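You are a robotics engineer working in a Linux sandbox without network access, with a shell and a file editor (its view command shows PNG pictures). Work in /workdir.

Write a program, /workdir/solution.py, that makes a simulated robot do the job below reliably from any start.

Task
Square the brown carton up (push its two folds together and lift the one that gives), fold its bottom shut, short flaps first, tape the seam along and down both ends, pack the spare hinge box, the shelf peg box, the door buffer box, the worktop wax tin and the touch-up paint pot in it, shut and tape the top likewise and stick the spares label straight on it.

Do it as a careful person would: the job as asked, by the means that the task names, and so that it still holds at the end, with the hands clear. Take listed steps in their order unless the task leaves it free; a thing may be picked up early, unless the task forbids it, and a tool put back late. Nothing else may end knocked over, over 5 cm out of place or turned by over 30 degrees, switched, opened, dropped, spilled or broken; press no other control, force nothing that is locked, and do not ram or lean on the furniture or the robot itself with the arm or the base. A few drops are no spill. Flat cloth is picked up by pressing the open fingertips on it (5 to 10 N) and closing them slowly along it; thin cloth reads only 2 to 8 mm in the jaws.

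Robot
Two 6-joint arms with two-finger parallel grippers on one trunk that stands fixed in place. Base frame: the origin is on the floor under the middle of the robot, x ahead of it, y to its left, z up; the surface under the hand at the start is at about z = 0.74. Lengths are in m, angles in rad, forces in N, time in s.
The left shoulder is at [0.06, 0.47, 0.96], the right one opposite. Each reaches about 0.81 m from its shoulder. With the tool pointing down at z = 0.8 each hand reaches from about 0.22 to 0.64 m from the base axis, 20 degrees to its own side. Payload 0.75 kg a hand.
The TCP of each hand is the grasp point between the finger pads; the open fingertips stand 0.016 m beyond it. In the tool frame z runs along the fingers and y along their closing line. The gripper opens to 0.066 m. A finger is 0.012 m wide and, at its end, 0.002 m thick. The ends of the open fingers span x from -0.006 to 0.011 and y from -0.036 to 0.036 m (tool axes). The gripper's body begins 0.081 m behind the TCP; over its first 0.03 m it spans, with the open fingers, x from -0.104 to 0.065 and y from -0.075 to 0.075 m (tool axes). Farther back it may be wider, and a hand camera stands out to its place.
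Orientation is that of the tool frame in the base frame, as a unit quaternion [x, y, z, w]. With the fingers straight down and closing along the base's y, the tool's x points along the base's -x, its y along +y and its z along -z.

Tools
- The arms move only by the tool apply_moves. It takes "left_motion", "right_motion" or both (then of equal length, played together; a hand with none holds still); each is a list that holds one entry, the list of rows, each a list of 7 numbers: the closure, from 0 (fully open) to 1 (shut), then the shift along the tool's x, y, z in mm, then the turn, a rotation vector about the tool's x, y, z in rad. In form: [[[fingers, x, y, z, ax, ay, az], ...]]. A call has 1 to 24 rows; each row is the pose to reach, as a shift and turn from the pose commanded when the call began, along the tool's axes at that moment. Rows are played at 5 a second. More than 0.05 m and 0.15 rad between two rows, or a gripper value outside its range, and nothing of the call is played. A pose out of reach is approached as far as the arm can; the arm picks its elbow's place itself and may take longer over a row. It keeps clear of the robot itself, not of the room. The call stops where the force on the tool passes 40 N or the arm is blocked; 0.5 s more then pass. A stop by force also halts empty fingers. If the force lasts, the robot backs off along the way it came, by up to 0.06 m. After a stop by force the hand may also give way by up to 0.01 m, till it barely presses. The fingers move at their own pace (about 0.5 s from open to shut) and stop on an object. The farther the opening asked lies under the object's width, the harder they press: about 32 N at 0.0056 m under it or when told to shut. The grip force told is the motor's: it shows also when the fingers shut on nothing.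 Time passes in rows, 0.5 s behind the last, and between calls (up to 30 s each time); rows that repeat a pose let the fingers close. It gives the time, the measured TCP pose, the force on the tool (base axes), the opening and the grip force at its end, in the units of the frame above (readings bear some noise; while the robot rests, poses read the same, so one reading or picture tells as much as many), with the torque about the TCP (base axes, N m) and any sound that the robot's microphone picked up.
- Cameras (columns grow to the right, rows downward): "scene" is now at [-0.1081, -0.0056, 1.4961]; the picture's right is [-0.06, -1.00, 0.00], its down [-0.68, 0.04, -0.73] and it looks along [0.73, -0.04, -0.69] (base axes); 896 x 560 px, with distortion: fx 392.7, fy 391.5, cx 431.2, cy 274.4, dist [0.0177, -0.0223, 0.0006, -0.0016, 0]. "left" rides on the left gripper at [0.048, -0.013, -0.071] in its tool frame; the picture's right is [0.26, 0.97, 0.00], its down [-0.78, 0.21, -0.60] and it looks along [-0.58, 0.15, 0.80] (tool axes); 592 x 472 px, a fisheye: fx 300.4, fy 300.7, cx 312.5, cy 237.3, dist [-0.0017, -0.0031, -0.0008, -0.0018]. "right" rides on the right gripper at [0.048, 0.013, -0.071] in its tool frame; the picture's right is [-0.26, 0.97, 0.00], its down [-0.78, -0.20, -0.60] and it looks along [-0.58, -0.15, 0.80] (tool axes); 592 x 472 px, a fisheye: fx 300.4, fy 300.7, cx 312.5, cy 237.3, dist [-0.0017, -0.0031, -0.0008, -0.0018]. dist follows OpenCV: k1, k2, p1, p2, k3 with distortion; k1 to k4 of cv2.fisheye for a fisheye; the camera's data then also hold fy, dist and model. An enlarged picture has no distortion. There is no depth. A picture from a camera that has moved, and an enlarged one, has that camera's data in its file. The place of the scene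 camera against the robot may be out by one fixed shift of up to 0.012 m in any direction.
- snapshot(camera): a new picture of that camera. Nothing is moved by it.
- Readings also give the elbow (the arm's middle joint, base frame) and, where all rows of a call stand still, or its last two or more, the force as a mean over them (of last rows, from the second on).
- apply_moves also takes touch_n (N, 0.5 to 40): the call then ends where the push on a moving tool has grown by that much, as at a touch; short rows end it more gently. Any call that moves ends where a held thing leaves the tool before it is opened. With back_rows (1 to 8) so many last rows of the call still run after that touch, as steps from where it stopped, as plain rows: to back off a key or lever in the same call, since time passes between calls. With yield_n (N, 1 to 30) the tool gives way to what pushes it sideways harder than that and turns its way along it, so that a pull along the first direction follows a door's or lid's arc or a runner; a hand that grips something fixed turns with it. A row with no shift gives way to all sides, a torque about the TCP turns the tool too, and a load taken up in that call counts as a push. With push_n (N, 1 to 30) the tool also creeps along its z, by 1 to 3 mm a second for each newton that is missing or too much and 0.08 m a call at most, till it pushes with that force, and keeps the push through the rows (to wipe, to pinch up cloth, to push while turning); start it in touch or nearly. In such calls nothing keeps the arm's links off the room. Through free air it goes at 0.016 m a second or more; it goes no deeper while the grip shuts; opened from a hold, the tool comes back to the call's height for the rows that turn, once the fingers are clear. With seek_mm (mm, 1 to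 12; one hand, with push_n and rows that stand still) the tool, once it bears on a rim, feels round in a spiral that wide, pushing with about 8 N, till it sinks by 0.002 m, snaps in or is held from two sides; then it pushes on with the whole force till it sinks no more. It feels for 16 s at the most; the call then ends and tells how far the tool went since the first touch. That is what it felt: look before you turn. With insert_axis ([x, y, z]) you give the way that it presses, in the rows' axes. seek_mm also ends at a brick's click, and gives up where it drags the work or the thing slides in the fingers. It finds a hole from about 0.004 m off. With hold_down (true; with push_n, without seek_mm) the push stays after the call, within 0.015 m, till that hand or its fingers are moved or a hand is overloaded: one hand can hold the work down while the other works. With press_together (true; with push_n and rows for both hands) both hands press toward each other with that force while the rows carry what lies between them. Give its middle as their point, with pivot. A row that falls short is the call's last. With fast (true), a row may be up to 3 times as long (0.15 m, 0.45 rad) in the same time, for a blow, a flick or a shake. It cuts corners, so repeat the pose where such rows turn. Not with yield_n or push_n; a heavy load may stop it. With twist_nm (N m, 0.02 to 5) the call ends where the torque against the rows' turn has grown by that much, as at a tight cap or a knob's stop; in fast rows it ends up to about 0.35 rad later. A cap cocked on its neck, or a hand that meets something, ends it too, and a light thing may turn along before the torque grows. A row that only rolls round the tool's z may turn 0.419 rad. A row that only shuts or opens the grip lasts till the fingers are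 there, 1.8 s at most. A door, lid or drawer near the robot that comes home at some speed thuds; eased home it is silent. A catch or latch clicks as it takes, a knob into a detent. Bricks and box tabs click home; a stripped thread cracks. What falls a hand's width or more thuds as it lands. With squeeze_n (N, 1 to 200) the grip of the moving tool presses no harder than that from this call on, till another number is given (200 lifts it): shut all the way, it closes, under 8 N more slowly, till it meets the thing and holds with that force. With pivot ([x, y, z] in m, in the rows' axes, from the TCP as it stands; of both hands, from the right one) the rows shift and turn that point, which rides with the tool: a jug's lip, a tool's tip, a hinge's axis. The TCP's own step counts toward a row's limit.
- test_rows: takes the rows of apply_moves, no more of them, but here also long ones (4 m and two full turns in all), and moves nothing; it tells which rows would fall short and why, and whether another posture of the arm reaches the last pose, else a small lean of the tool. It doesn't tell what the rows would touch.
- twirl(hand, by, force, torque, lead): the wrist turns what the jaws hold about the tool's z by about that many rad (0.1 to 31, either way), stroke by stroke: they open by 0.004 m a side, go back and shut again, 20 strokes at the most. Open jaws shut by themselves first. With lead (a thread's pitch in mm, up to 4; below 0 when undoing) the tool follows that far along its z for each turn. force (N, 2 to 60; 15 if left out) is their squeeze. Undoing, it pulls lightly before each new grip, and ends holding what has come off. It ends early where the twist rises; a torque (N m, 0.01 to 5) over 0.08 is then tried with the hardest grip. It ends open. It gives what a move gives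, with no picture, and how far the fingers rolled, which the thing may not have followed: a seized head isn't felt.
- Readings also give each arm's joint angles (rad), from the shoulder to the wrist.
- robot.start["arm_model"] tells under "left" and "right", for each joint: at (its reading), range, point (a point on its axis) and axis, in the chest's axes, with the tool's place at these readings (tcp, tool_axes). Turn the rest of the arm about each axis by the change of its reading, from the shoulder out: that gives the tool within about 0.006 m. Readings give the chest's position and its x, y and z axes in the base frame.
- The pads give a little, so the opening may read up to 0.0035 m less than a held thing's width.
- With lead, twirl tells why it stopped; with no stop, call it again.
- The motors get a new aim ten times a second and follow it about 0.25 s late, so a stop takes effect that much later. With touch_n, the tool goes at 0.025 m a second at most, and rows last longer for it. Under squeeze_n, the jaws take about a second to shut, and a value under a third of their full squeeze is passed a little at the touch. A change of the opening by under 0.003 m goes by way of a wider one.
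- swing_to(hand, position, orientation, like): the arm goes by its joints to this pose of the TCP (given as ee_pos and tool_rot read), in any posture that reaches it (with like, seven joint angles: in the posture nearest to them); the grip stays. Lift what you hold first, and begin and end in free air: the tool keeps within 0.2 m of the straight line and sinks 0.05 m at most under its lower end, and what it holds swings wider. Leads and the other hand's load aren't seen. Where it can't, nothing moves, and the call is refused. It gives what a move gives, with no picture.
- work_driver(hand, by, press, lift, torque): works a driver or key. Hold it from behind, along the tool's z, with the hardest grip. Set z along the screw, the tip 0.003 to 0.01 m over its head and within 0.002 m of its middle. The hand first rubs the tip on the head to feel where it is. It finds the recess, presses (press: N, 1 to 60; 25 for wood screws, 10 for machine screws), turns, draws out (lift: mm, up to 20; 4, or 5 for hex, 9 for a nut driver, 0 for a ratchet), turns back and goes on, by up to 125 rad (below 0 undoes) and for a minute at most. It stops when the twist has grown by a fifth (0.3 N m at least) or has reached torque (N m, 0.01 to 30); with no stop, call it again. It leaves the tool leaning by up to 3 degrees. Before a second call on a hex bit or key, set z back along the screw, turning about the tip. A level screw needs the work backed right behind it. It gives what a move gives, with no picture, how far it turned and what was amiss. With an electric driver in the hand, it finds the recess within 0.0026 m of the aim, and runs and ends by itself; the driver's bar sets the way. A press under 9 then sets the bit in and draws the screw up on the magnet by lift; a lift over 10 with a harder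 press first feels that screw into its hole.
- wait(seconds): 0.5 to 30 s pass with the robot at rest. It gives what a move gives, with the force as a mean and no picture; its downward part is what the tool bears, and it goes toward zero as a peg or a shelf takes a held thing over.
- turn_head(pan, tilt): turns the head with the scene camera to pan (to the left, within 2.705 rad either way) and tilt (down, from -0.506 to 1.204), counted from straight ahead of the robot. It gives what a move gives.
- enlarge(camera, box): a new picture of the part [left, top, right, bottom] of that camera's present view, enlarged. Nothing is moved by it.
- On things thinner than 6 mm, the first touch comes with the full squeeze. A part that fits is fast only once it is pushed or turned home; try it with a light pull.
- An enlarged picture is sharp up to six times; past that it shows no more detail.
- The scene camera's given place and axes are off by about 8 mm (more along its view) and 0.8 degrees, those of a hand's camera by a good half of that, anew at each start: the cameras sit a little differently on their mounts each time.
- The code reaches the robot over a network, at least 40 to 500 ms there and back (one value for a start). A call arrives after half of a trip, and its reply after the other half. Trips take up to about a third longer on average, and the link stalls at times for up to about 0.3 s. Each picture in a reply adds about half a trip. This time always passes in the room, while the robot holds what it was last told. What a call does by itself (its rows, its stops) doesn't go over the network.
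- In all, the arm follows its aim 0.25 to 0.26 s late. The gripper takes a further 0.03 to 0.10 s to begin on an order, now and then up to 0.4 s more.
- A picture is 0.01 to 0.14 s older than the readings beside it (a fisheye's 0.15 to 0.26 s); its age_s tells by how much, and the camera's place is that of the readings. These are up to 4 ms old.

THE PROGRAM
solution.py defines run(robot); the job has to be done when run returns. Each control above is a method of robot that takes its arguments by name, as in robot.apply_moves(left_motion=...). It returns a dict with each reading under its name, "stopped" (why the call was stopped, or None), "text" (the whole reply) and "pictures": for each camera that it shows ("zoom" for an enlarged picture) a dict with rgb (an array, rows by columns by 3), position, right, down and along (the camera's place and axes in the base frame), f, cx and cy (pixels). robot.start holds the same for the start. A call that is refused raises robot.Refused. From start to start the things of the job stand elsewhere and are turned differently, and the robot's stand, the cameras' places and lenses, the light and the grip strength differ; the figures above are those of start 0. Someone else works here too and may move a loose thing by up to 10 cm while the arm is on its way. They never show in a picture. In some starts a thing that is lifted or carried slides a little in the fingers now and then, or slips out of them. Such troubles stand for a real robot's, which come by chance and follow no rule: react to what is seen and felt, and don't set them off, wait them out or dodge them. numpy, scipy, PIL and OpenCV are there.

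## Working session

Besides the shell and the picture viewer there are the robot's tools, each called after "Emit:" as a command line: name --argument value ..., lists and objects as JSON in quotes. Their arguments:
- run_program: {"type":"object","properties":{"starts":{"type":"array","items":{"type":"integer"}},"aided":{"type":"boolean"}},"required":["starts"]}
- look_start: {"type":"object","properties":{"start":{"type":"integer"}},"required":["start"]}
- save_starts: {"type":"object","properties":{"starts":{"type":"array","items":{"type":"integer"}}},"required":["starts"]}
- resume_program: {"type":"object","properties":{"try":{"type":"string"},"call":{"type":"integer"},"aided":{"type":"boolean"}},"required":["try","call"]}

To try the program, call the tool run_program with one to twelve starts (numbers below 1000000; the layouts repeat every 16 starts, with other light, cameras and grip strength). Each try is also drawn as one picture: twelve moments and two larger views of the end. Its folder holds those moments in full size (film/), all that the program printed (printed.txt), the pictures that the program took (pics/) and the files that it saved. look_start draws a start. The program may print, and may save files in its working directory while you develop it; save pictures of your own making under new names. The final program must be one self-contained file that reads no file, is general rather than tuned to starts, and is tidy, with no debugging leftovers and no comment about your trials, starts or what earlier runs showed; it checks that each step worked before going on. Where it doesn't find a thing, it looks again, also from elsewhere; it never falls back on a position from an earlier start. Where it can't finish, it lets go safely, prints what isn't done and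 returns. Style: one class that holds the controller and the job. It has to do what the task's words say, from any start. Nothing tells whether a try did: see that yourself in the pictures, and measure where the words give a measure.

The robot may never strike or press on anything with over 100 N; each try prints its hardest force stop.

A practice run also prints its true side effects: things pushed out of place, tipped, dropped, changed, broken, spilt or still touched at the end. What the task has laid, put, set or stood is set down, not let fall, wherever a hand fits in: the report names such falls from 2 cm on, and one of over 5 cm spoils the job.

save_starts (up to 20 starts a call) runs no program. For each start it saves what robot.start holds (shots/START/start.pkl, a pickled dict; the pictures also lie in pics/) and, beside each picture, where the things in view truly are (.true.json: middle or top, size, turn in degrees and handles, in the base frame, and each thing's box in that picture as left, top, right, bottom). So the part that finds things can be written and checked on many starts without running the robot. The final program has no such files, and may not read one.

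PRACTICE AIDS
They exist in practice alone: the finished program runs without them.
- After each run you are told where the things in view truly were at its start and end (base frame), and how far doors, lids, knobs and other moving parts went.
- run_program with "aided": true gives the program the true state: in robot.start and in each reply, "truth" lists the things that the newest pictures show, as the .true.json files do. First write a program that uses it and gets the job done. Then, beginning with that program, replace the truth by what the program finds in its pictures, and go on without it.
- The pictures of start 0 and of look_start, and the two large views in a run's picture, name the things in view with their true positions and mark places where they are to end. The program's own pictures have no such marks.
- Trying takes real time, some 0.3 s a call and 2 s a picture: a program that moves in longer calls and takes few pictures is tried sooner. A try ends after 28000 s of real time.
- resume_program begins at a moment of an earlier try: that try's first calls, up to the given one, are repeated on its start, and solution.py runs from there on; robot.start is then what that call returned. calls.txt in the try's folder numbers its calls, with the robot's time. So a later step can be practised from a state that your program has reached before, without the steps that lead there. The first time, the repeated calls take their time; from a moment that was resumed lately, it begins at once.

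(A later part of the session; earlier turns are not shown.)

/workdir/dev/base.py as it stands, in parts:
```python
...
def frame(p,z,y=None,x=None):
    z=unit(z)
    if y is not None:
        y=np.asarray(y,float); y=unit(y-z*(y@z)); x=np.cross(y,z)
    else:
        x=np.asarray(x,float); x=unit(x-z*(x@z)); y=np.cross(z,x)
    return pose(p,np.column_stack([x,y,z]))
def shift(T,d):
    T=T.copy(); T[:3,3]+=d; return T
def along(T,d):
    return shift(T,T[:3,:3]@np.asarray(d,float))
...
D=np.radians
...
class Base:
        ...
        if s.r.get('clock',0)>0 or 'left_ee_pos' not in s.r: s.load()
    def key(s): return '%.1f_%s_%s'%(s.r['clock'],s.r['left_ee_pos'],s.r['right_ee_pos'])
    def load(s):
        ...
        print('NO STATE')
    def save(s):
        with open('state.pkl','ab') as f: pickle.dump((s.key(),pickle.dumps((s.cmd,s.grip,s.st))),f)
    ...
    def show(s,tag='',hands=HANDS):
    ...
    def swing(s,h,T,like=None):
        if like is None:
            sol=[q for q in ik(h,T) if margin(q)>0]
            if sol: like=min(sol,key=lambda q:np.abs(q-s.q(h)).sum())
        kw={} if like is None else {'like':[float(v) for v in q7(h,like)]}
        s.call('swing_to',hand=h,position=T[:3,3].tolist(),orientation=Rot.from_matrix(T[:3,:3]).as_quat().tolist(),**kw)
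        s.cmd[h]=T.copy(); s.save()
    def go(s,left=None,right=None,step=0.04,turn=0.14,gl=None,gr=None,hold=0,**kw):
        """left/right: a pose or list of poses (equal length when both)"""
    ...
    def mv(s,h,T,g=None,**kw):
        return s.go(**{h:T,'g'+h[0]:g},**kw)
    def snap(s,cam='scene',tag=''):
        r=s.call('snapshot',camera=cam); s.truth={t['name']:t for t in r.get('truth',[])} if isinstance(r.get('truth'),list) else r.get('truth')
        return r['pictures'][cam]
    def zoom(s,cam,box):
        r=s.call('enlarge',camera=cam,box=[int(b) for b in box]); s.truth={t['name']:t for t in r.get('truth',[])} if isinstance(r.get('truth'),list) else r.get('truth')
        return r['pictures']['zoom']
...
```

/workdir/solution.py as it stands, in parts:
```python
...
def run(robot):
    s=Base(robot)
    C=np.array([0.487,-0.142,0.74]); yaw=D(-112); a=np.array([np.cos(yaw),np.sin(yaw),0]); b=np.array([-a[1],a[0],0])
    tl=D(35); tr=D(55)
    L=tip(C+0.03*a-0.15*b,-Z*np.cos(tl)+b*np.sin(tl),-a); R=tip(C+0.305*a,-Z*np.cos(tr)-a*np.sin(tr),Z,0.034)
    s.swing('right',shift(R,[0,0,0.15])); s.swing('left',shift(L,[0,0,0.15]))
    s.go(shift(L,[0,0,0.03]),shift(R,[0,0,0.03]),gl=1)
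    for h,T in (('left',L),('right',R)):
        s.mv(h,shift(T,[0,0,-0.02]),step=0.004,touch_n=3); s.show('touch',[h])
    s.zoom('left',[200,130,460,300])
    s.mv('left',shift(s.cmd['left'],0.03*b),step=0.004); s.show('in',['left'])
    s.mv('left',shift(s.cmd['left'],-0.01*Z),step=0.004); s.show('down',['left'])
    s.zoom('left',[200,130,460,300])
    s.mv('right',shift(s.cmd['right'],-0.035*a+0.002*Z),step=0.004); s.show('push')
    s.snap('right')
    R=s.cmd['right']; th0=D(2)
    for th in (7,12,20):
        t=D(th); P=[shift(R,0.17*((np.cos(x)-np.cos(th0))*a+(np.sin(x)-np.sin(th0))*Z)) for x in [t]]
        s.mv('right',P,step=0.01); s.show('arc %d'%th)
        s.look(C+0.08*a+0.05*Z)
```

Emit:
run_program --starts '[13]' --aided true

```text
start 13: the program ran to its end; ended at 20 s after 18 calls; force stops 0; side effects: spares carton right is still touched; spares carton front bottom is still touched; spares carton back bottom is still touched; picture: runs/010_start13/film.png
truly, at the start (base frame, m): brown carton middle [0.487, -0.142, 0.742], turned -112.0 degrees; spare hinge box middle [0.392, 0.192, 0.757], turned 100.0 degrees; brown carton inside top [0.445, -0.126, 0.828], turned -112.0 degrees; shelf peg box middle [0.338, 0.027, 0.753], turned -52.0 degrees; door buffer box middle [0.494, 0.179, 0.755], turned -62.0 degrees; worktop wax tin middle [0.37, 0.286, 0.753], turned -118.0 degrees; touch-up paint pot middle [0.48, 0.069, 0.765], turned -167.0 degrees; spares label middle [0.609, 0.121, 0.815], turned -94.0 degrees; brown carton left bottom flap middle [0.416, -0.076, 0.749], turned to 0.0 degrees (shut 90.0, open 0.0); brown carton front bottom flap middle [0.399, -0.107, 0.742], turned to 0.0 degrees (shut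 90.0, open 0.0); brown carton back bottom flap middle [0.337, -0.265, 0.752], turned to 0.0 degrees (shut 90.0, open 0.0); brown carton left wall middle [0.499, -0.109, 0.749], turned to 2.0 degrees (shut 90.0, open 0.0); label feeder middle [0.635, 0.119, 0.777], turned -94.0 degrees; brown carton back wall middle [0.424, -0.3, 0.752], turned to 178.0 degrees (shut 90.0, open 0.0); brown carton left top flap middle [0.583, -0.143, 0.749], turned to 0.0 degrees (shut 90.0, open 0.0); brown carton front top flap middle [0.574, -0.177, 0.742], turned to 0.0 degrees (shut 90.0, open 0.0)
truly, at the end (base frame, m): brown carton middle [0.492, -0.125, 0.802], turned -110.0 degrees; spare hinge box middle [0.392, 0.192, 0.757], turned 100.0 degrees; brown carton inside top [0.419, -0.098, 0.861], turned -110.0 degrees; shelf peg box middle [0.338, 0.027, 0.753], turned -52.0 degrees; door buffer box middle [0.494, 0.179, 0.755], turned -62.0 degrees; worktop wax tin middle [0.37, 0.286, 0.753], turned -118.0 degrees; touch-up paint pot middle [0.48, 0.069, 0.765], turned -167.0 degrees; spares label middle [0.609, 0.121, 0.815], turned -94.0 degrees; brown carton right wall middle [0.422, -0.318, 0.809], turned to 2.0 degrees (shut 90.0, open 0.0); brown carton front bottom flap middle [0.412, -0.098, 0.762], turned to 0.3 degrees (shut 90.0, open 0.0); brown carton left bottom flap middle [0.424, -0.065, 0.769], turned to 0.0 degrees (shut 90.0, open 0.0); brown carton back wall middle [0.431, -0.284, 0.814], turned to 178.0 degrees (shut 90.0, open 0.0); brown carton right bottom flap middle [0.345, -0.292, 0.77], turned to -0.6 degrees (shut 90.0, open 0.0); brown carton right top flap middle [0.499, -0.344, 0.847], turned to -0.0 degrees (shut 90.0, open 0.0); brown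 carton back bottom flap middle [0.351, -0.256, 0.773], turned to 0.9 degrees (shut 90.0, open 0.0); brown carton back top flap middle [0.511, -0.311, 0.855], turned to 0.0 degrees (shut 90.0, open 0.0)
truly, parts that move: brown carton left bottom flap turns from 90 (shut) to 0 (open) degrees: 0 at the start, 0 to 0 on the way, 0 at the end; brown carton front bottom flap turns from 90 (shut) to 0 (open) degrees: 0 at the start, 0 to 0.3 on the way, 0.3 at the end; brown carton back bottom flap turns from 90 (shut) to 0 (open) degrees: 0 at the start, 0 to 0.9 on the way, 0.9 at the end; brown carton left wall turns from 90 (shut) to 0 (open) degrees: 2 at the start, 2 to 2.3 on the way, 2.3 at the end; brown carton back wall turns from 90 (shut) to 0 (open) degrees: 178 at the start, 177.7 to 178 on the way, 178 at the end; brown carton left top flap turns from 90 (shut) to 0 (open) degrees: 0 at the start, 0 to 0 on the way, 0 at the end; brown carton front top flap turns from 90 (shut) to 0 (open) degrees: 0 at the start, 0 to 0 on the way, 0 at the end; brown carton back top flap turns from 90 (shut) to 0 (open) degrees: 0 at the start, 0 to 0 on the way, 0 at the end
[4 t=6.8] touch | l [ 0.326 -0.103  0.754] err [-2.  7. -6.] 2.0d F[ 0.1 -1.4 -1.3] gap 0.0 STOP stopped in row 6 (left hand): 
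[5 t=9.5] touch | r [ 0.369 -0.416  0.776] err [-6.  3.  0.] 0.9d F[-2.1 -1.   3.5] gap 0.065 STOP stopped in row 10 (right hand)
[7 t=11.9] in | l [ 0.35  -0.116  0.757] err [-6.  5. -3.] 1.4d F[-1.3  4.   1. ] gap 0.0
[8 t=13.2] down | l [ 0.351 -0.118  0.752] err [-5.  4.  2.] 1.4d F[-3.8  5.8  6.3] gap 0.0
[10 t=15.9] push | l [ 0.353 -0.118  0.753] err [-3.  4.  3.] 1.4d F[-1.6  5.2  4.7] gap 0.0 | r [ 0.382 -0.392  0.776] err [-6. -5. -2.] 1.4d F[-2.1 -5.5  2. ] gap 0.0658
[12 t=17.2] arc 7 | l [ 0.353 -0.118  0.753] err [-3.  4.  3.] 1.4d F[-2.5  4.5  4.7] gap 0.0 | r [ 0.385 -0.389  0.788] err [-4. -3. -5.] 1.2d F[ 1.3 -1.5 -3.8] gap 0.0658
   truth front bottom:0.3 right wall:2.3 left bottom:0 right bottom:-0.4 back wall:177.7 right top:-0 back bottom:0.8 back top:0 ([0.499, -0.134, 0.756], -111.0, 6) inside [0.45, -0.114, 0.838]
[15 t=18.7] arc 12 | l [ 0.354 -0.118  0.753] err [-2.  4.  3.] 1.4d F[-1.9  4.4  4.6] gap 0.0 | r [ 0.387 -0.387  0.802] err [-2. -4. -5.] 1.2d F[ 2.  -1.8 -3.6] gap 0.0658
   truth front bottom:0.3 right wall:2.2 left bottom:0 back wall:177.8 right bottom:-0.5 right top:-0 back bottom:0.9 back top:0 ([0.498, -0.131, 0.773], -111.0, 13) inside [0.44, -0.109, 0.848]
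[17 t=20.2] arc 20 | l [ 0.354 -0.117  0.753] err [-2.  4.  3.] 1.4d F[-1.8  3.9  3.9] gap 0.0 | r [ 0.39  -0.38   0.825] err [-2. -3. -5.] 1.3d F[ 1.  -2.6 -2.4] gap 0.0658
   truth right wall:2 front bottom:0.3 left bottom:0 back wall:178 right bottom:-0.6 right top:-0 back bottom:0.9 back top:0 ([0.492, -0.125, 0.802], -110.0, 25) inside [0.419, -0.098, 0.861]
```

```bash
cd /workdir; python3 dev/mont.py last -6 3 480
```

```text
/workdir/runs/010_start13 6 (1440, 960)
```

View /workdir/tmp/m.png

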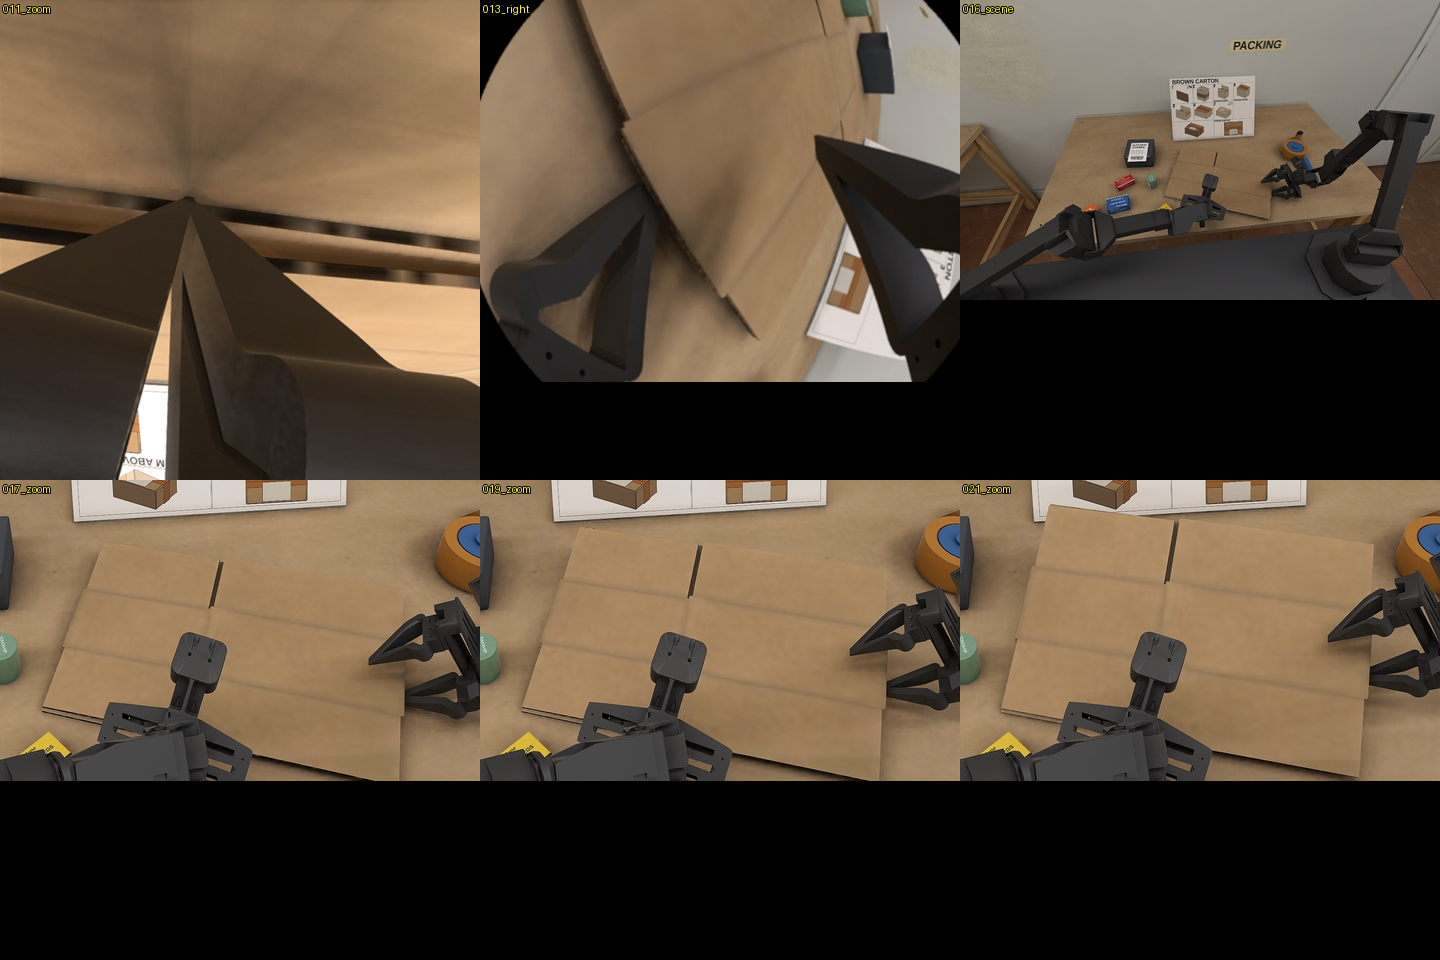

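```bash
cd /workdir; sed -i "s/R=tip(C+0.305\*a,/R=tip(C+0.305*a-0.09*b,/; /s.zoom('left'/d; /s.snap('right')/d; s/for th in (7,12,20)/for th in (7,12,20,30)/" solution.py
```

```text
(no output)
```

Emit:
run_program --starts '[13]' --aided true

```text
start 13: the program ran to its end; ended at 21 s after 17 calls; force stops 1, the hardest at 40 N; side effects: spares carton left bottom is still touched; picture: runs/011_start13/film.png
truly, at the start (base frame, m): brown carton middle [0.487, -0.142, 0.742], turned -112.0 degrees; spare hinge box middle [0.392, 0.192, 0.757], turned 100.0 degrees; brown carton inside top [0.445, -0.126, 0.828], turned -112.0 degrees; shelf peg box middle [0.338, 0.027, 0.753], turned -52.0 degrees; door buffer box middle [0.494, 0.179, 0.755], turned -62.0 degrees; worktop wax tin middle [0.37, 0.286, 0.753], turned -118.0 degrees; touch-up paint pot middle [0.48, 0.069, 0.765], turned -167.0 degrees; spares label middle [0.609, 0.121, 0.815], turned -94.0 degrees; brown carton left bottom flap middle [0.416, -0.076, 0.749], turned to 0.0 degrees (shut 90.0, open 0.0); brown carton front bottom flap middle [0.399, -0.107, 0.742], turned to 0.0 degrees (shut 90.0, open 0.0); brown carton back bottom flap middle [0.337, -0.265, 0.752], turned to 0.0 degrees (shut 90.0, open 0.0); brown carton left wall middle [0.499, -0.109, 0.749], turned to 2.0 degrees (shut 90.0, open 0.0); label feeder middle [0.635, 0.119, 0.777], turned -94.0 degrees; brown carton back wall middle [0.424, -0.3, 0.752], turned to 178.0 degrees (shut 90.0, open 0.0); brown carton left top flap middle [0.583, -0.143, 0.749], turned to 0.0 degrees (shut 90.0, open 0.0); brown carton front top flap middle [0.574, -0.177, 0.742], turned to 0.0 degrees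 (shut 90.0, open 0.0)
truly, at the end (base frame, m): brown carton middle [0.493, -0.145, 0.742], turned -113.0 degrees; spare hinge box middle [0.392, 0.192, 0.757], turned 100.0 degrees; brown carton inside top [0.452, -0.128, 0.829], turned -113.0 degrees; shelf peg box middle [0.338, 0.027, 0.753], turned -52.0 degrees; door buffer box middle [0.494, 0.179, 0.755], turned -62.0 degrees; worktop wax tin middle [0.37, 0.286, 0.753], turned -118.0 degrees; touch-up paint pot middle [0.48, 0.069, 0.765], turned -167.0 degrees; spares label middle [0.609, 0.121, 0.815], turned -94.0 degrees; brown carton front bottom flap middle [0.406, -0.109, 0.742], turned to -0.0 degrees (shut 90.0, open 0.0); brown carton left bottom flap middle [0.424, -0.078, 0.749], turned to 0.0 degrees (shut 90.0, open 0.0); brown carton right bottom flap middle [0.331, -0.299, 0.745], turned to -0.0 degrees (shut 90.0, open 0.0); brown carton back bottom flap middle [0.341, -0.265, 0.752], turned to 0.0 degrees (shut 90.0, open 0.0); brown carton right wall middle [0.413, -0.334, 0.745], turned to 2.0 degrees (shut 90.0, open 0.0); brown carton left wall middle [0.507, -0.113, 0.749], turned to 2.0 degrees (shut 90.0, open 0.0); brown carton back wall middle [0.427, -0.301, 0.752], turned to 178.0 degrees (shut 90.0, open 0.0); brown carton right top flap middle [0.496, -0.369, 0.745], turned to -0.0 degrees (shut 90.0, open 0.0)
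truly, parts that move: brown carton left bottom flap turns from 90 (shut) to 0 (open) degrees: 0 at the start, 0 to 0.1 on the way, 0 at the end; brown carton front bottom flap turns from 90 (shut) to 0 (open) degrees: 0 at the start, 0 to 0 on the way, -0 at the end; brown carton back bottom flap turns from 90 (shut) to 0 (open) degrees: 0 at the start, 0 to 0 on the way, 0 at the end; brown carton left wall turns from 90 (shut) to 0 (open) degrees: 2 at the start, 2 to 2 on the way, 2 at the end; brown carton back wall turns from 90 (shut) to 0 (open) degrees: 178 at the start, 178 to 178 on the way, 178 at the end; brown carton left top flap turns from 90 (shut) to 0 (open) degrees: 0 at the start, 0 to 0 on the way, 0 at the end; brown carton front top flap turns from 90 (shut) to 0 (open) degrees: 0 at the start, 0 to 0 on the way, 0 at the end; brown carton back top flap turns from 90 (shut) to 0 (open) degrees: 0 at the start, 0 to 0 on the way, 0 at the end
[4 t=7.2] touch | l [ 0.326 -0.102  0.754] err [-3.  8. -7.] 2.3d F[-0.1  2.1 -0.1] gap 0.0 STOP stopped in row 6 (left hand): 
[5 t=9.9] touch | r [ 0.287 -0.384  0.775] err [-5.  1. -0.] 1.1d F[-1.2  0.1  2.5] gap 0.0652 STOP stopped in row 10 (right hand)
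[6 t=12.2] in | l [ 0.349 -0.116  0.756] err [-7.  6. -4.] 1.9d F[-1.2  4.5  1.3] gap 0.0
[7 t=13.4] down | l [ 0.351 -0.116  0.752] err [-5.  5.  2.] 1.8d F[-2.   6.1  5.9] gap 0.0
[8 t=15.1] push | l [ 0.351 -0.116  0.753] err [-5.  5.  3.] 1.9d F[-2.5  3.7  1.5] gap 0.0 | r [ 0.293 -0.375  0.775] err [0. 0. 0.] 0.0d F[ 1.   0.4 -0.2] gap 0.0658 STOP stopped in row 6 (right hand): the force on the tool passed its limit at 40 N (the readings are from after the stop); the commanded pose is now the measured one // stops so far: 1, the hardest at 40 N
[9 t=16.2] arc 7 | l [ 0.351 -0.116  0.753] err [-5.  5.  3.] 1.8d F[-1.1  1.8  0.2] gap 0.0 | r [ 0.294 -0.375  0.789] err [ 1. -2. -1.] 0.3d F[ 0.1 -0.2 -2.5] gap 0.0658 // stops so far: 1, the hardest at 40 N
   truth front bottom:-0 right bottom:-0 left bottom:0.1 back bottom:0 back wall:178 left wall:2 back top:0 front top:0 ([0.493, -0.145, 0.742], -113.0, 0) inside [0.452, -0.128, 0.829]
[12 t=17.7] arc 12 | l [ 0.351 -0.116  0.753] err [-5.  5.  3.] 1.8d F[-0.5  2.1  1.2] gap 0.0 | r [ 0.296 -0.374  0.803] err [ 2. -3. -1.] 0.5d F[ 0.9 -0.8 -2.2] gap 0.0658 // stops so far: 1, the hardest at 40 N
   truth front bottom:-0 left bottom:0.1 right bottom:-0 back bottom:0 back wall:178 left wall:2 back top:0 front top:0 ([0.493, -0.145, 0.742], -113.0, 0) inside [0.452, -0.128, 0.829]
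[14 t=19.1] arc 20 | l [ 0.351 -0.116  0.753] err [-5.  5.  3.] 1.8d F[-1.   0.9  0.2] gap 0.0 | r [ 0.298 -0.368  0.827] err [ 1. -2. -1.] 0.3d F[ 1.  -0.7 -1.7] gap 0.0658 // stops so far: 1, the hardest at 40 N
   truth front bottom:-0 left bottom:0.1 right bottom:-0 back bottom:0 left wall:2 back wall:178 back top:0 front top:0 ([0.493, -0.145, 0.742], -113.0, 0) inside [0.452, -0.128, 0.829]
[16 t=20.6] arc 30 | l [ 0.351 -0.116  0.753] err [-5.  5.  3.] 1.8d F[-1.5  1.8 -0.2] gap 0.0 | r [ 0.301 -0.356  0.853] err [-1. -2. -2.] 0.3d F[ 1.4 -0.3 -1.8] gap 0.0658 // stops so far: 1, the hardest at 40 N
   truth front bottom:-0 left bottom:0 right bottom:-0 back bottom:0 left wall:2 back wall:178 back top:0 front top:0 ([0.493, -0.145, 0.742], -113.0, 0) inside [0.452, -0.128, 0.829]
```

```bash
cd /workdir; python3 dev/mont.py last -4 2 560
```

```text
/workdir/runs/011_start13 4 (1120, 702)
```

View /workdir/tmp/m.png

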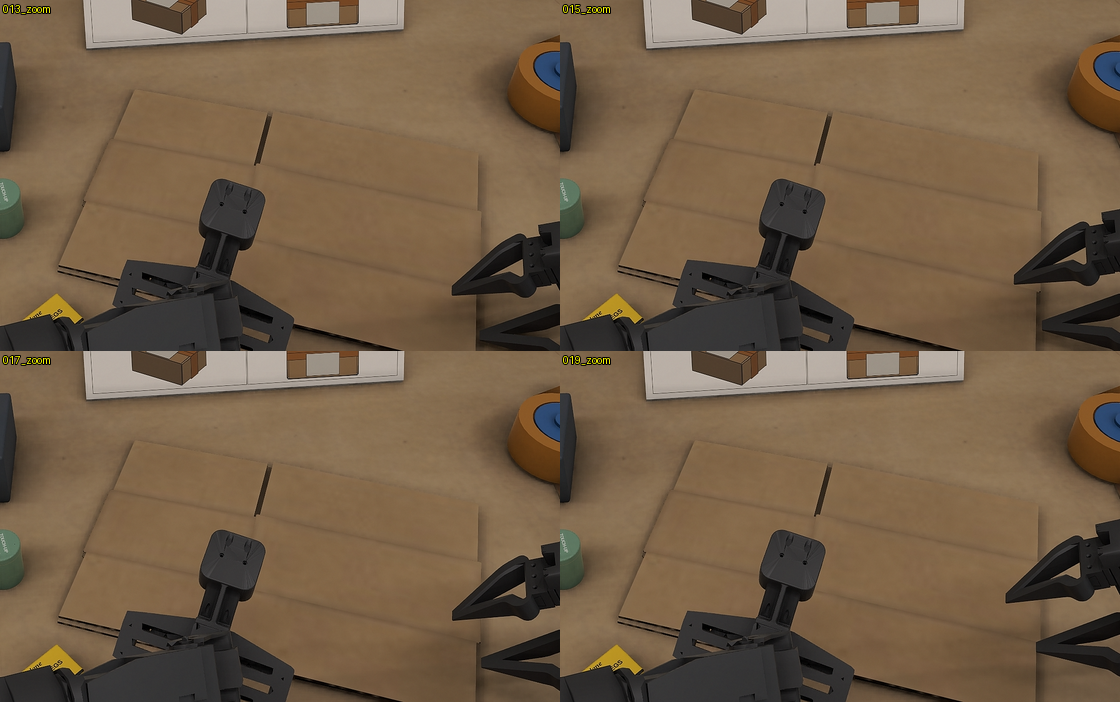

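```bash
cd /workdir; cat > solution.py <<'EOF'
import sys; sys.path.insert(0,'/workdir/dev')
from base import *
Z=np.array([0,0,1.])
def run(robot):
    s=Base(robot)
    C=np.array([0.487,-0.142,0.74]); yaw=D(-112); a=np.array([np.cos(yaw),np.sin(yaw),0]); b=np.array([-a[1],a[0],0])
    s.mv('right',shift(s.cmd['right'],0.004*Z+0.005*a),step=0.004); s.show('up',['right'])
    s.mv('right',shift(s.cmd['right'],-0.04*a),step=0.004); s.show('push')
    s.snap('right')
    R=s.cmd['right']; th0=D(2)
    for th in (7,12,20,30):
        t=D(th); P=[shift(R,0.17*((np.cos(x)-np.cos(th0))*a+(np.sin(x)-np.sin(th0))*Z)) for x in [t]]
        s.mv('right',P,step=0.01); s.show('arc %d'%th)
        s.look(C+0.08*a+0.05*Z)
EOF
```

```text
(no output)
```

Emit:
resume_program --try "011_start13" --call 7 --aided true

```text
start 13: the program ran to its end; ended at 23 s after 12 calls; force stops 0; side effects: spares carton right bottom is still touched; picture: runs/012_start13/film.png
truly, at the start (base frame, m): brown carton middle [0.487, -0.142, 0.742], turned -112.0 degrees; spare hinge box middle [0.392, 0.192, 0.757], turned 100.0 degrees; brown carton inside top [0.445, -0.126, 0.828], turned -112.0 degrees; shelf peg box middle [0.338, 0.027, 0.753], turned -52.0 degrees; door buffer box middle [0.494, 0.179, 0.755], turned -62.0 degrees; worktop wax tin middle [0.37, 0.286, 0.753], turned -118.0 degrees; touch-up paint pot middle [0.48, 0.069, 0.765], turned -167.0 degrees; spares label middle [0.609, 0.121, 0.815], turned -94.0 degrees; brown carton left bottom flap middle [0.416, -0.076, 0.749], turned to 0.0 degrees (shut 90.0, open 0.0); brown carton front bottom flap middle [0.399, -0.107, 0.742], turned to 0.0 degrees (shut 90.0, open 0.0); brown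 carton back bottom flap middle [0.337, -0.265, 0.752], turned to 0.0 degrees (shut 90.0, open 0.0); brown carton left wall middle [0.499, -0.109, 0.749], turned to 2.0 degrees (shut 90.0, open 0.0); label feeder middle [0.635, 0.119, 0.777], turned -94.0 degrees; brown carton back wall middle [0.424, -0.3, 0.752], turned to 178.0 degrees (shut 90.0, open 0.0); brown carton left top flap middle [0.583, -0.143, 0.749], turned to 0.0 degrees (shut 90.0, open 0.0); brown carton front top flap middle [0.574, -0.177, 0.742], turned to 0.0 degrees (shut 90.0, open 0.0)
truly, at the end (base frame, m): brown carton middle [0.509, -0.129, 0.765], turned -115.0 degrees; spare hinge box middle [0.392, 0.192, 0.757], turned 100.0 degrees; brown carton inside top [0.476, -0.095, 0.851], turned -115.0 degrees; shelf peg box middle [0.338, 0.027, 0.753], turned -52.0 degrees; door buffer box middle [0.494, 0.179, 0.755], turned -62.0 degrees; worktop wax tin middle [0.37, 0.286, 0.753], turned -118.0 degrees; touch-up paint pot middle [0.48, 0.069, 0.765], turned -167.0 degrees; spares label middle [0.609, 0.121, 0.815], turned -94.0 degrees; brown carton right bottom flap middle [0.343, -0.273, 0.808], turned to -0.0 degrees (shut 90.0, open 0.0); brown carton front bottom flap middle [0.424, -0.089, 0.766], turned to -0.3 degrees (shut 90.0, open 0.0); brown carton back bottom flap middle [0.355, -0.239, 0.808], turned to 0.4 degrees (shut 90.0, open 0.0); brown carton left bottom flap middle [0.442, -0.058, 0.767], turned to 0.0 degrees (shut 90.0, open 0.0); brown carton right wall middle [0.424, -0.311, 0.807], turned to 2.4 degrees (shut 90.0, open 0.0); brown carton back wall middle [0.44, -0.278, 0.808], turned to 177.6 degrees (shut 90.0, open 0.0); brown carton left wall middle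 [0.524, -0.096, 0.766], turned to 2.4 degrees (shut 90.0, open 0.0); brown carton right top flap middle [0.506, -0.349, 0.806], turned to -0.0 degrees (shut 90.0, open 0.0)
truly, parts that move: brown carton left bottom flap turns from 90 (shut) to 0 (open) degrees: 0 at the start, 0 to 0 on the way, 0 at the end; brown carton front bottom flap turns from 90 (shut) to 0 (open) degrees: 0 at the start, -0.3 to 0 on the way, -0.3 at the end; brown carton back bottom flap turns from 90 (shut) to 0 (open) degrees: 0 at the start, 0 to 0.4 on the way, 0.4 at the end; brown carton left wall turns from 90 (shut) to 0 (open) degrees: 2 at the start, 2 to 2.4 on the way, 2.4 at the end; brown carton back wall turns from 90 (shut) to 0 (open) degrees: 178 at the start, 177.6 to 178 on the way, 177.6 at the end; brown carton left top flap turns from 90 (shut) to 0 (open) degrees: 0 at the start, 0 to 0 on the way, 0 at the end; brown carton front top flap turns from 90 (shut) to 0 (open) degrees: 0 at the start, 0 to 0.2 on the way, 0.2 at the end; brown carton back top flap turns from 90 (shut) to 0 (open) degrees: 0 at the start, 0 to 0 on the way, 0 at the end
NO STATE
[1 t=14.6] up | r [ 0.285 -0.386  0.777] err [-0.  2. -2.] 0.6d F[-0.3  0.8 -2.6] gap 0.0662
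[2 t=17.3] push | l [ 0.352 -0.12   0.752] err [ 1. -0. -0.] 0.3d F[-1.6  4.8  5.7] gap 0.0 | r [ 0.297 -0.352  0.776] err [-3. -1. -3.] 1.0d F[-2.2 -0.8 -1.4] gap 0.0662
[4 t=18.5] arc 7 | l [ 0.352 -0.12   0.752] err [ 1. -1. -0.] 0.3d F[-3.2  5.6  6.1] gap 0.0 | r [ 0.304 -0.352  0.791] err [ 3. -2. -3.] 0.4d F[ 1.   0.3 -2.8] gap 0.0662
   truth right bottom:-0 front bottom:-0.3 back bottom:0.4 left bottom:0 right wall:2.4 back wall:177.7 left wall:2.4 right top:-0 ([0.505, -0.138, 0.747], -113.0, 2) inside [0.466, -0.117, 0.834]
[7 t=20.0] arc 12 | l [ 0.352 -0.12   0.752] err [ 1. -1. -0.] 0.3d F[-3.4  5.4  5.9] gap 0.0 | r [ 0.304 -0.349  0.807] err [ 2. -1. -2.] 0.4d F[ 0.5 -0.2 -3.3] gap 0.0662
   truth right bottom:-0 front bottom:-0.3 back bottom:0.4 left bottom:0 right wall:2.4 back wall:177.7 left wall:2.4 right top:-0 ([0.505, -0.137, 0.751], -114.0, 4) inside [0.468, -0.113, 0.838]
[9 t=21.5] arc 20 | l [ 0.352 -0.12   0.752] err [ 1. -1. -0.] 0.3d F[-3.5  4.7  6.2] gap 0.0 | r [ 0.305 -0.343  0.829] err [ 1. -1. -2.] 0.4d F[ 1.4  0.3 -2.6] gap 0.0662
   truth right bottom:-0 front bottom:-0.3 back bottom:0.4 left bottom:0 right wall:2.4 back wall:177.6 left wall:2.4 right top:-0 ([0.507, -0.134, 0.758], -114.0, 7) inside [0.472, -0.106, 0.844]
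[11 t=23.0] arc 30 | l [ 0.352 -0.12   0.752] err [ 1. -1. -0.] 0.3d F[-2.6  6.4  5.8] gap 0.0 | r [ 0.306 -0.33   0.854] err [-3. -0. -4.] 0.8d F[-0.4  0.9 -2.1] gap 0.0662
   truth right bottom:-0 front bottom:-0.3 back bottom:0.4 left bottom:0 right wall:2.4 back wall:177.6 left wall:2.4 right top:-0 ([0.509, -0.129, 0.765], -115.0, 11) inside [0.476, -0.095, 0.851]
```

```bash
cd /workdir; python3 dev/mont.py last -6 3 480
```

```text
/workdir/runs/012_start13 6 (1440, 764)
```

View /workdir/tmp/m.png

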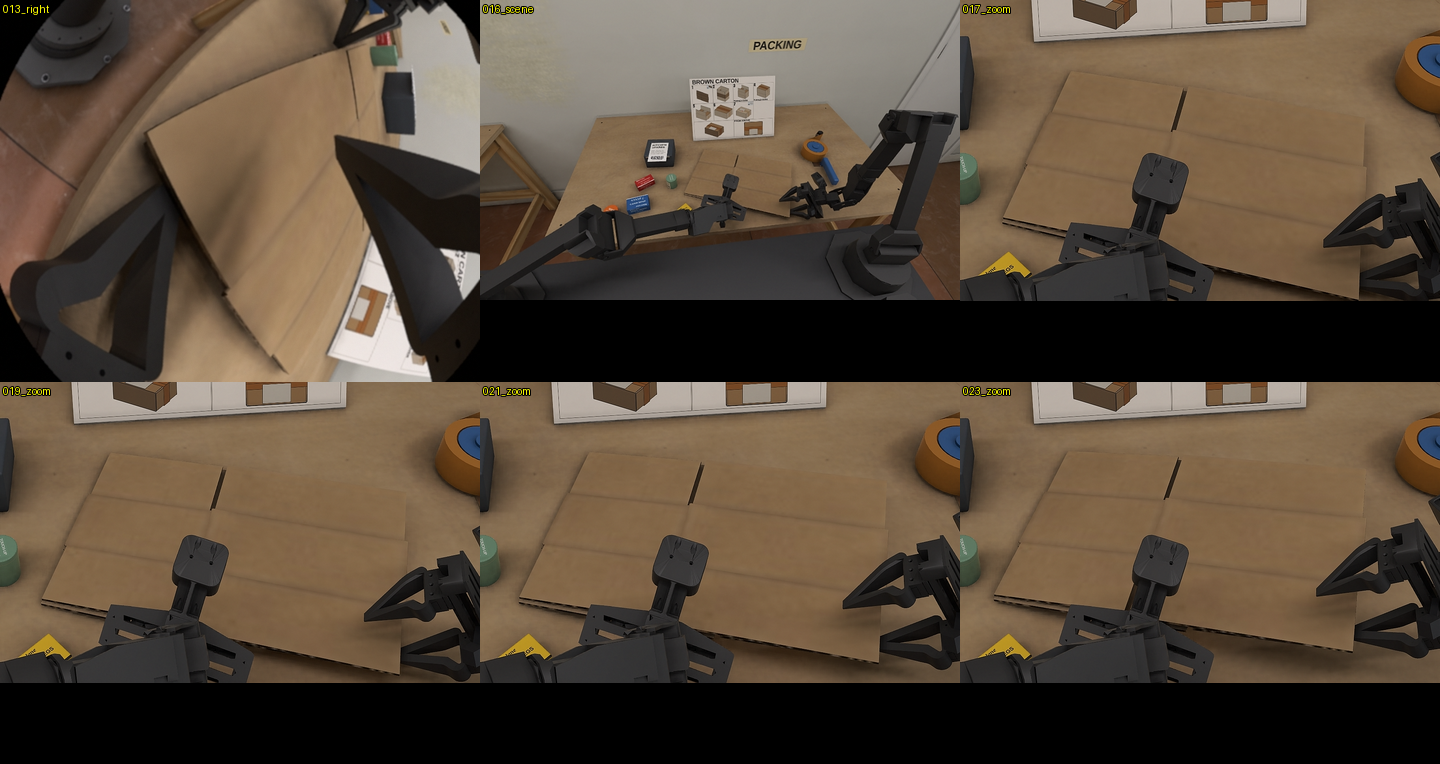

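```bash
cd /workdir; python3 - <<'EOF'
t=open('dev/base.py').read()
a=t.index("    def key(s)"); b=t.index("    def save(s)")
t=t[:a]+'''    def key(s): return np.array([s.r['clock']*0.01,*s.r['left_ee_pos'],*s.r['right_ee_pos'],s.r['left_finger_gap'],s.r['right_finger_gap']])
    def load(s):
        k=s.key(); best=(1e9,None,None)
        for f in sorted(glob.glob('/workdir/runs/*/state.pkl'),key=os.path.getmtime)[-60:]:
            with open(f,'rb') as fh:
                while True:
                    try: kk,v=pickle.load(fh)
                    except Exception: break
                    if not isinstance(kk,str) and np.abs(kk-k).sum()<=best[0]: best=(np.abs(kk-k).sum(),v,f)
        if best[0]<0.03: s.cmd,s.grip,s.st=pickle.loads(best[1])
        print('state',best[2],round(best[0],4))
'''+t[b:]
open('dev/base.py','w').write(t)
EOF
cat > solution.py <<'EOF'
import sys; sys.path.insert(0,'/workdir/dev')
from base import *
Z=np.array([0,0,1.])
def tip(p,z,y,off=0): T=frame(p,z,y=y); return along(T,[0,off,-0.016])
def run(robot):
    s=Base(robot)
    C=np.array([0.487,-0.142,0.74]); yaw=D(-112); a=np.array([np.cos(yaw),np.sin(yaw),0]); b=np.array([-a[1],a[0],0])
    tl=D(30); tr=D(58)
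    L=tip(C+0.025*a-0.15*b,-Z*np.cos(tl)+b*np.sin(tl),-a); R=tip(C+0.305*a-0.10*b,-Z*np.cos(tr)-a*np.sin(tr),Z,0.034)
    s.swing('right',shift(R,[0,0,0.15])); s.swing('left',shift(L,[0,0,0.15]))
    s.go(shift(L,[0,0,0.03]),shift(R,[0,0,0.03]),gl=1)
    for h,T in (('left',L),('right',R)):
        s.mv(h,shift(T,[0,0,-0.02]),step=0.004,touch_n=3); s.show('touch',[h])
    s.mv('right',shift(s.cmd['right'],0.002*Z),step=0.004)
    s.mv('right',shift(s.cmd['right'],-0.032*a),step=0.004); s.show('push')
    s.mv('left',shift(s.cmd['left'],0.034*b-0.004*Z),step=0.004); s.show('in',['left'])
    s.mv('left',shift(s.cmd['left'],-0.012*Z),step=0.004); s.show('down',['left'])
    s.zoom('left',[200,130,460,300]); s.snap('right')
    R=s.cmd['right']; th0=D(2)
    for th in (7,12,20,30):
        t=D(th); P=[shift(R,0.17*((np.cos(x)-np.cos(th0))*a+(np.sin(x)-np.sin(th0))*Z)) for x in [t]]
        s.mv('right',P,step=0.01); s.show('arc %d'%th)
        s.look(C+0.08*a+0.05*Z)
EOF
```

```text
(no output)
```

Emit:
run_program --starts '[13]' --aided true

```text
start 13: the program ran to its end; ended at 23 s after 20 calls; force stops 0; side effects: spares carton right bottom is still touched; spares carton front bottom is still touched; spares carton back bottom is still touched; picture: runs/013_start13/film.png
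truly, at the start (base frame, m): brown carton middle [0.487, -0.142, 0.742], turned -112.0 degrees; spare hinge box middle [0.392, 0.192, 0.757], turned 100.0 degrees; brown carton inside top [0.445, -0.126, 0.828], turned -112.0 degrees; shelf peg box middle [0.338, 0.027, 0.753], turned -52.0 degrees; door buffer box middle [0.494, 0.179, 0.755], turned -62.0 degrees; worktop wax tin middle [0.37, 0.286, 0.753], turned -118.0 degrees; touch-up paint pot middle [0.48, 0.069, 0.765], turned -167.0 degrees; spares label middle [0.609, 0.121, 0.815], turned -94.0 degrees; brown carton left bottom flap middle [0.416, -0.076, 0.749], turned to 0.0 degrees (shut 90.0, open 0.0); brown carton front bottom flap middle [0.399, -0.107, 0.742], turned to 0.0 degrees (shut 90.0, open 0.0); brown carton back bottom flap middle [0.337, -0.265, 0.752], turned to 0.0 degrees (shut 90.0, open 0.0); brown carton left wall middle [0.499, -0.109, 0.749], turned to 2.0 degrees (shut 90.0, open 0.0); label feeder middle [0.635, 0.119, 0.777], turned -94.0 degrees; brown carton back wall middle [0.424, -0.3, 0.752], turned to 178.0 degrees (shut 90.0, open 0.0); brown carton left top flap middle [0.583, -0.143, 0.749], turned to 0.0 degrees (shut 90.0, open 0.0); brown carton front top flap middle [0.574, -0.177, 0.742], turned to 0.0 degrees (shut 90.0, open 0.0)
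truly, at the end (base frame, m): brown carton middle [0.512, -0.143, 0.765], turned -113.0 degrees; spare hinge box middle [0.392, 0.192, 0.757], turned 100.0 degrees; brown carton inside top [0.474, -0.112, 0.85], turned -113.0 degrees; shelf peg box middle [0.338, 0.027, 0.753], turned -52.0 degrees; door buffer box middle [0.494, 0.179, 0.755], turned -62.0 degrees; worktop wax tin middle [0.37, 0.286, 0.753], turned -118.0 degrees; touch-up paint pot middle [0.48, 0.069, 0.765], turned -167.0 degrees; spares label middle [0.609, 0.121, 0.815], turned -94.0 degrees; brown carton front bottom flap middle [0.425, -0.108, 0.762], turned to -0.2 degrees (shut 90.0, open 0.0); brown carton right bottom flap middle [0.351, -0.295, 0.802], turned to 0.5 degrees (shut 90.0, open 0.0); brown carton left bottom flap middle [0.443, -0.076, 0.766], turned to 0.1 degrees (shut 90.0, open 0.0); brown carton back bottom flap middle [0.361, -0.26, 0.805], turned to -0.1 degrees (shut 90.0, open 0.0); brown carton right wall middle [0.434, -0.329, 0.805], turned to 3.4 degrees (shut 90.0, open 0.0); brown carton back wall middle [0.448, -0.295, 0.808], turned to 176.6 degrees (shut 90.0, open 0.0); brown carton left wall middle [0.526, -0.11, 0.768], turned to 3.4 degrees (shut 90.0, open 0.0); brown carton right top flap middle [0.518, -0.363, 0.807], turned to -0.0 degrees (shut 90.0, open 0.0)
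truly, parts that move: brown carton left bottom flap turns from 90 (shut) to 0 (open) degrees: 0 at the start, 0 to 0.1 on the way, 0.1 at the end; brown carton front bottom flap turns from 90 (shut) to 0 (open) degrees: 0 at the start, -0.2 to 0 on the way, -0.2 at the end; brown carton back bottom flap turns from 90 (shut) to 0 (open) degrees: 0 at the start, -0.1 to 0 on the way, -0.1 at the end; brown carton left wall turns from 90 (shut) to 0 (open) degrees: 2 at the start, 2 to 3.9 on the way, 3.4 at the end; brown carton back wall turns from 90 (shut) to 0 (open) degrees: 178 at the start, 176.1 to 178 on the way, 176.6 at the end; brown carton left top flap turns from 90 (shut) to 0 (open) degrees: 0 at the start, 0 to 0 on the way, 0 at the end; brown carton front top flap turns from 90 (shut) to 0 (open) degrees: 0 at the start, 0 to 0.1 on the way, 0.1 at the end; brown carton back top flap turns from 90 (shut) to 0 (open) degrees: 0 at the start, 0 to 0 on the way, 0 at the end
[4 t=7.5] touch | l [ 0.328 -0.1    0.754] err [-3.  6. -3.] 1.7d F[-1.   1.1  0.2] gap 0.0 STOP stopped in row 7 (left hand): 
[5 t=10.3] touch | r [ 0.277 -0.381  0.775] err [-5.  2. -0.] 1.2d F[-1.9 -0.5  2.2] gap 0.0653 STOP stopped in row 10 (right hand)
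[7 t=13.4] push | l [ 0.328 -0.1    0.754] err [-3.  6. -3.] 1.9d F[-0.4  0.3  0.9] gap 0.0 | r [ 0.286 -0.353  0.775] err [-7.  0. -1.] 1.5d F[-1.2 -1.2 -1.2] gap 0.0657
[8 t=15.8] in | l [ 0.356 -0.115  0.754] err [-7.  4.  1.] 1.6d F[-1.4  4.6  2.2] gap 0.0
[9 t=17.1] down | l [ 0.358 -0.118  0.754] err [-4.  0. 13.] 0.9d F[-2.4  6.8  8.4] gap 0.0
[12 t=18.6] arc 7 | l [ 0.361 -0.12   0.756] err [-2. -1. 15.] 0.5d F[-1.4  3.1 12.1] gap 0.0 | r [ 0.293 -0.354  0.787] err [-1. -2. -5.] 1.1d F[ 1.7  0.3 -8.8] gap 0.0658
   truth front bottom:-0.2 right bottom:0.5 left bottom:0.1 back bottom:-0.1 right wall:3.9 back wall:176.1 left wall:3.9 right top:-0 ([0.505, -0.143, 0.744], -114.0, 1) inside [0.464, -0.123, 0.831]
[15 t=20.1] arc 12 | l [ 0.363 -0.121  0.762] err [-0. -2. 21.] 0.5d F[-3.2  8.8 15.5] gap 0.0 | r [ 0.296 -0.355  0.801] err [ 1. -5. -5.] 1.4d F[  1.2  -4.  -10. ] gap 0.0658
   truth front bottom:-0.2 right bottom:0.5 left bottom:0.1 back bottom:-0.1 right wall:3.8 back wall:176.2 left wall:3.8 right top:-0 ([0.506, -0.143, 0.749], -113.0, 3) inside [0.466, -0.121, 0.836]
[17 t=21.6] arc 20 | l [ 0.365 -0.121  0.77 ] err [ 3. -2. 29.] 1.0d F[-7.2 14.8 20.5] gap 0.0 | r [ 0.3   -0.353  0.823] err [ 3. -9. -6.] 2.2d F[  2.2  -9.1 -11.6] gap 0.0658
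   truth front bottom:-0.2 right bottom:0.5 left bottom:0.1 back bottom:-0 right wall:3.6 back wall:176.4 left wall:3.6 right top:-0 ([0.508, -0.143, 0.757], -113.0, 6) inside [0.469, -0.117, 0.842]
[19 t=23.1] arc 30 | l [ 0.369 -0.121  0.779] err [ 6. -2. 38.] 1.5d F[-8.7 20.9 28.4] gap 0.0 | r [ 0.305 -0.349  0.846] err [  3. -16.  -9.] 3.5d F[  1.9 -15.8 -14.2] gap 0.0659
   truth front bottom:-0.2 right bottom:0.5 left bottom:0.1 back bottom:-0.1 right wall:3.4 back wall:176.6 left wall:3.4 right top:-0 ([0.512, -0.143, 0.765], -113.0, 10) inside [0.474, -0.112, 0.85]
```

```bash
cd /workdir; python3 dev/mont.py last -7 4 400
```

```text
/workdir/runs/013_start13 7 (1600, 800)
```

View /workdir/tmp/m.png

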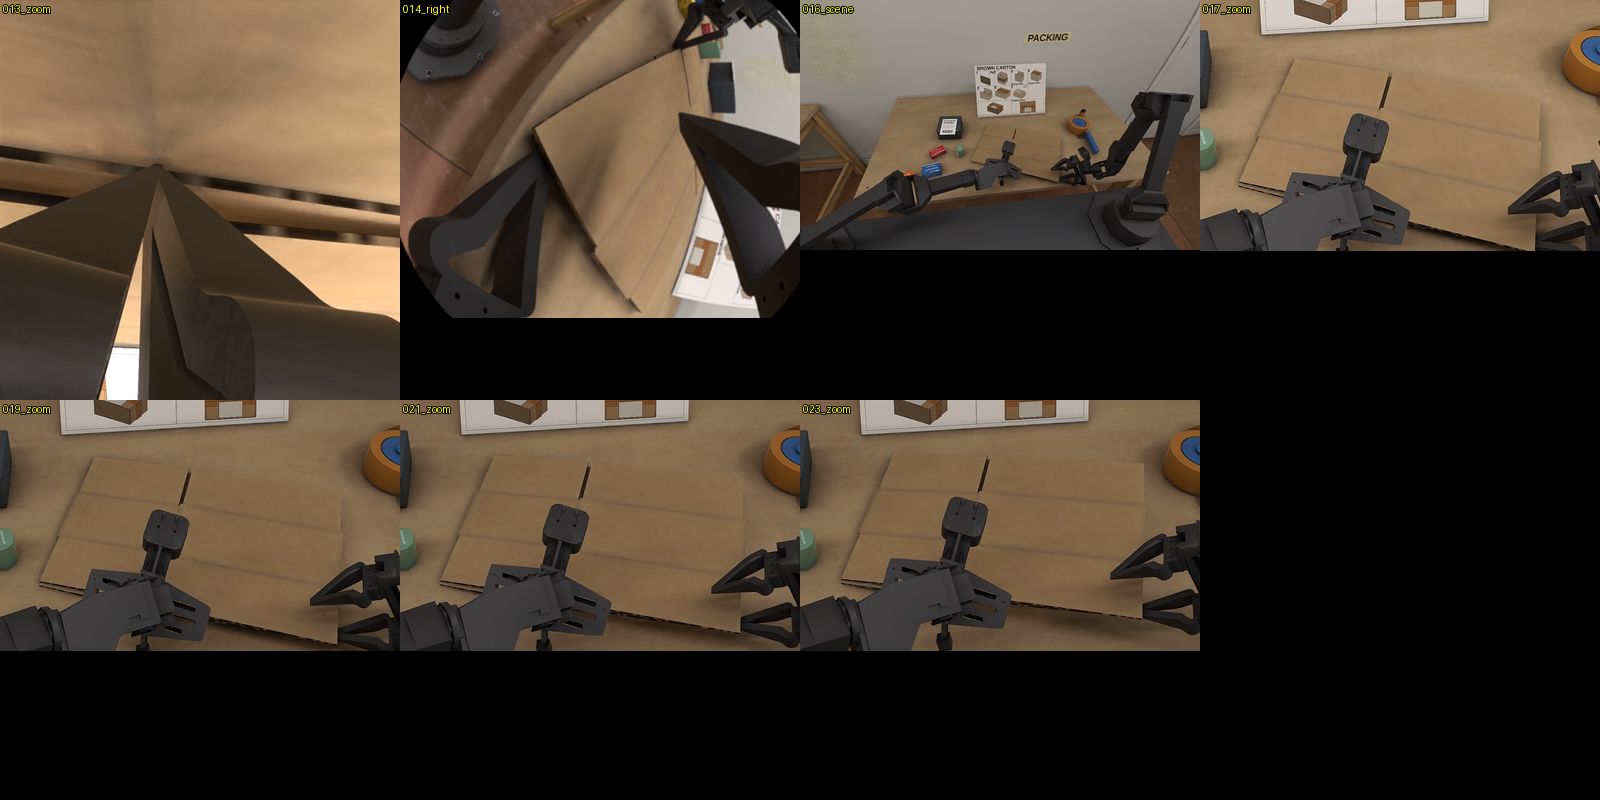

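```bash
cd /workdir; sed -i "s/L=tip(C+0.025\*a/L=tip(C-0.008*a/; s/s.zoom('left',\[200,130,460,300\]); s.snap('right')/pass/; s/for th in (7,12,20,30)/for th in (7,14,25)/" solution.py
```

```text
(no output)
```

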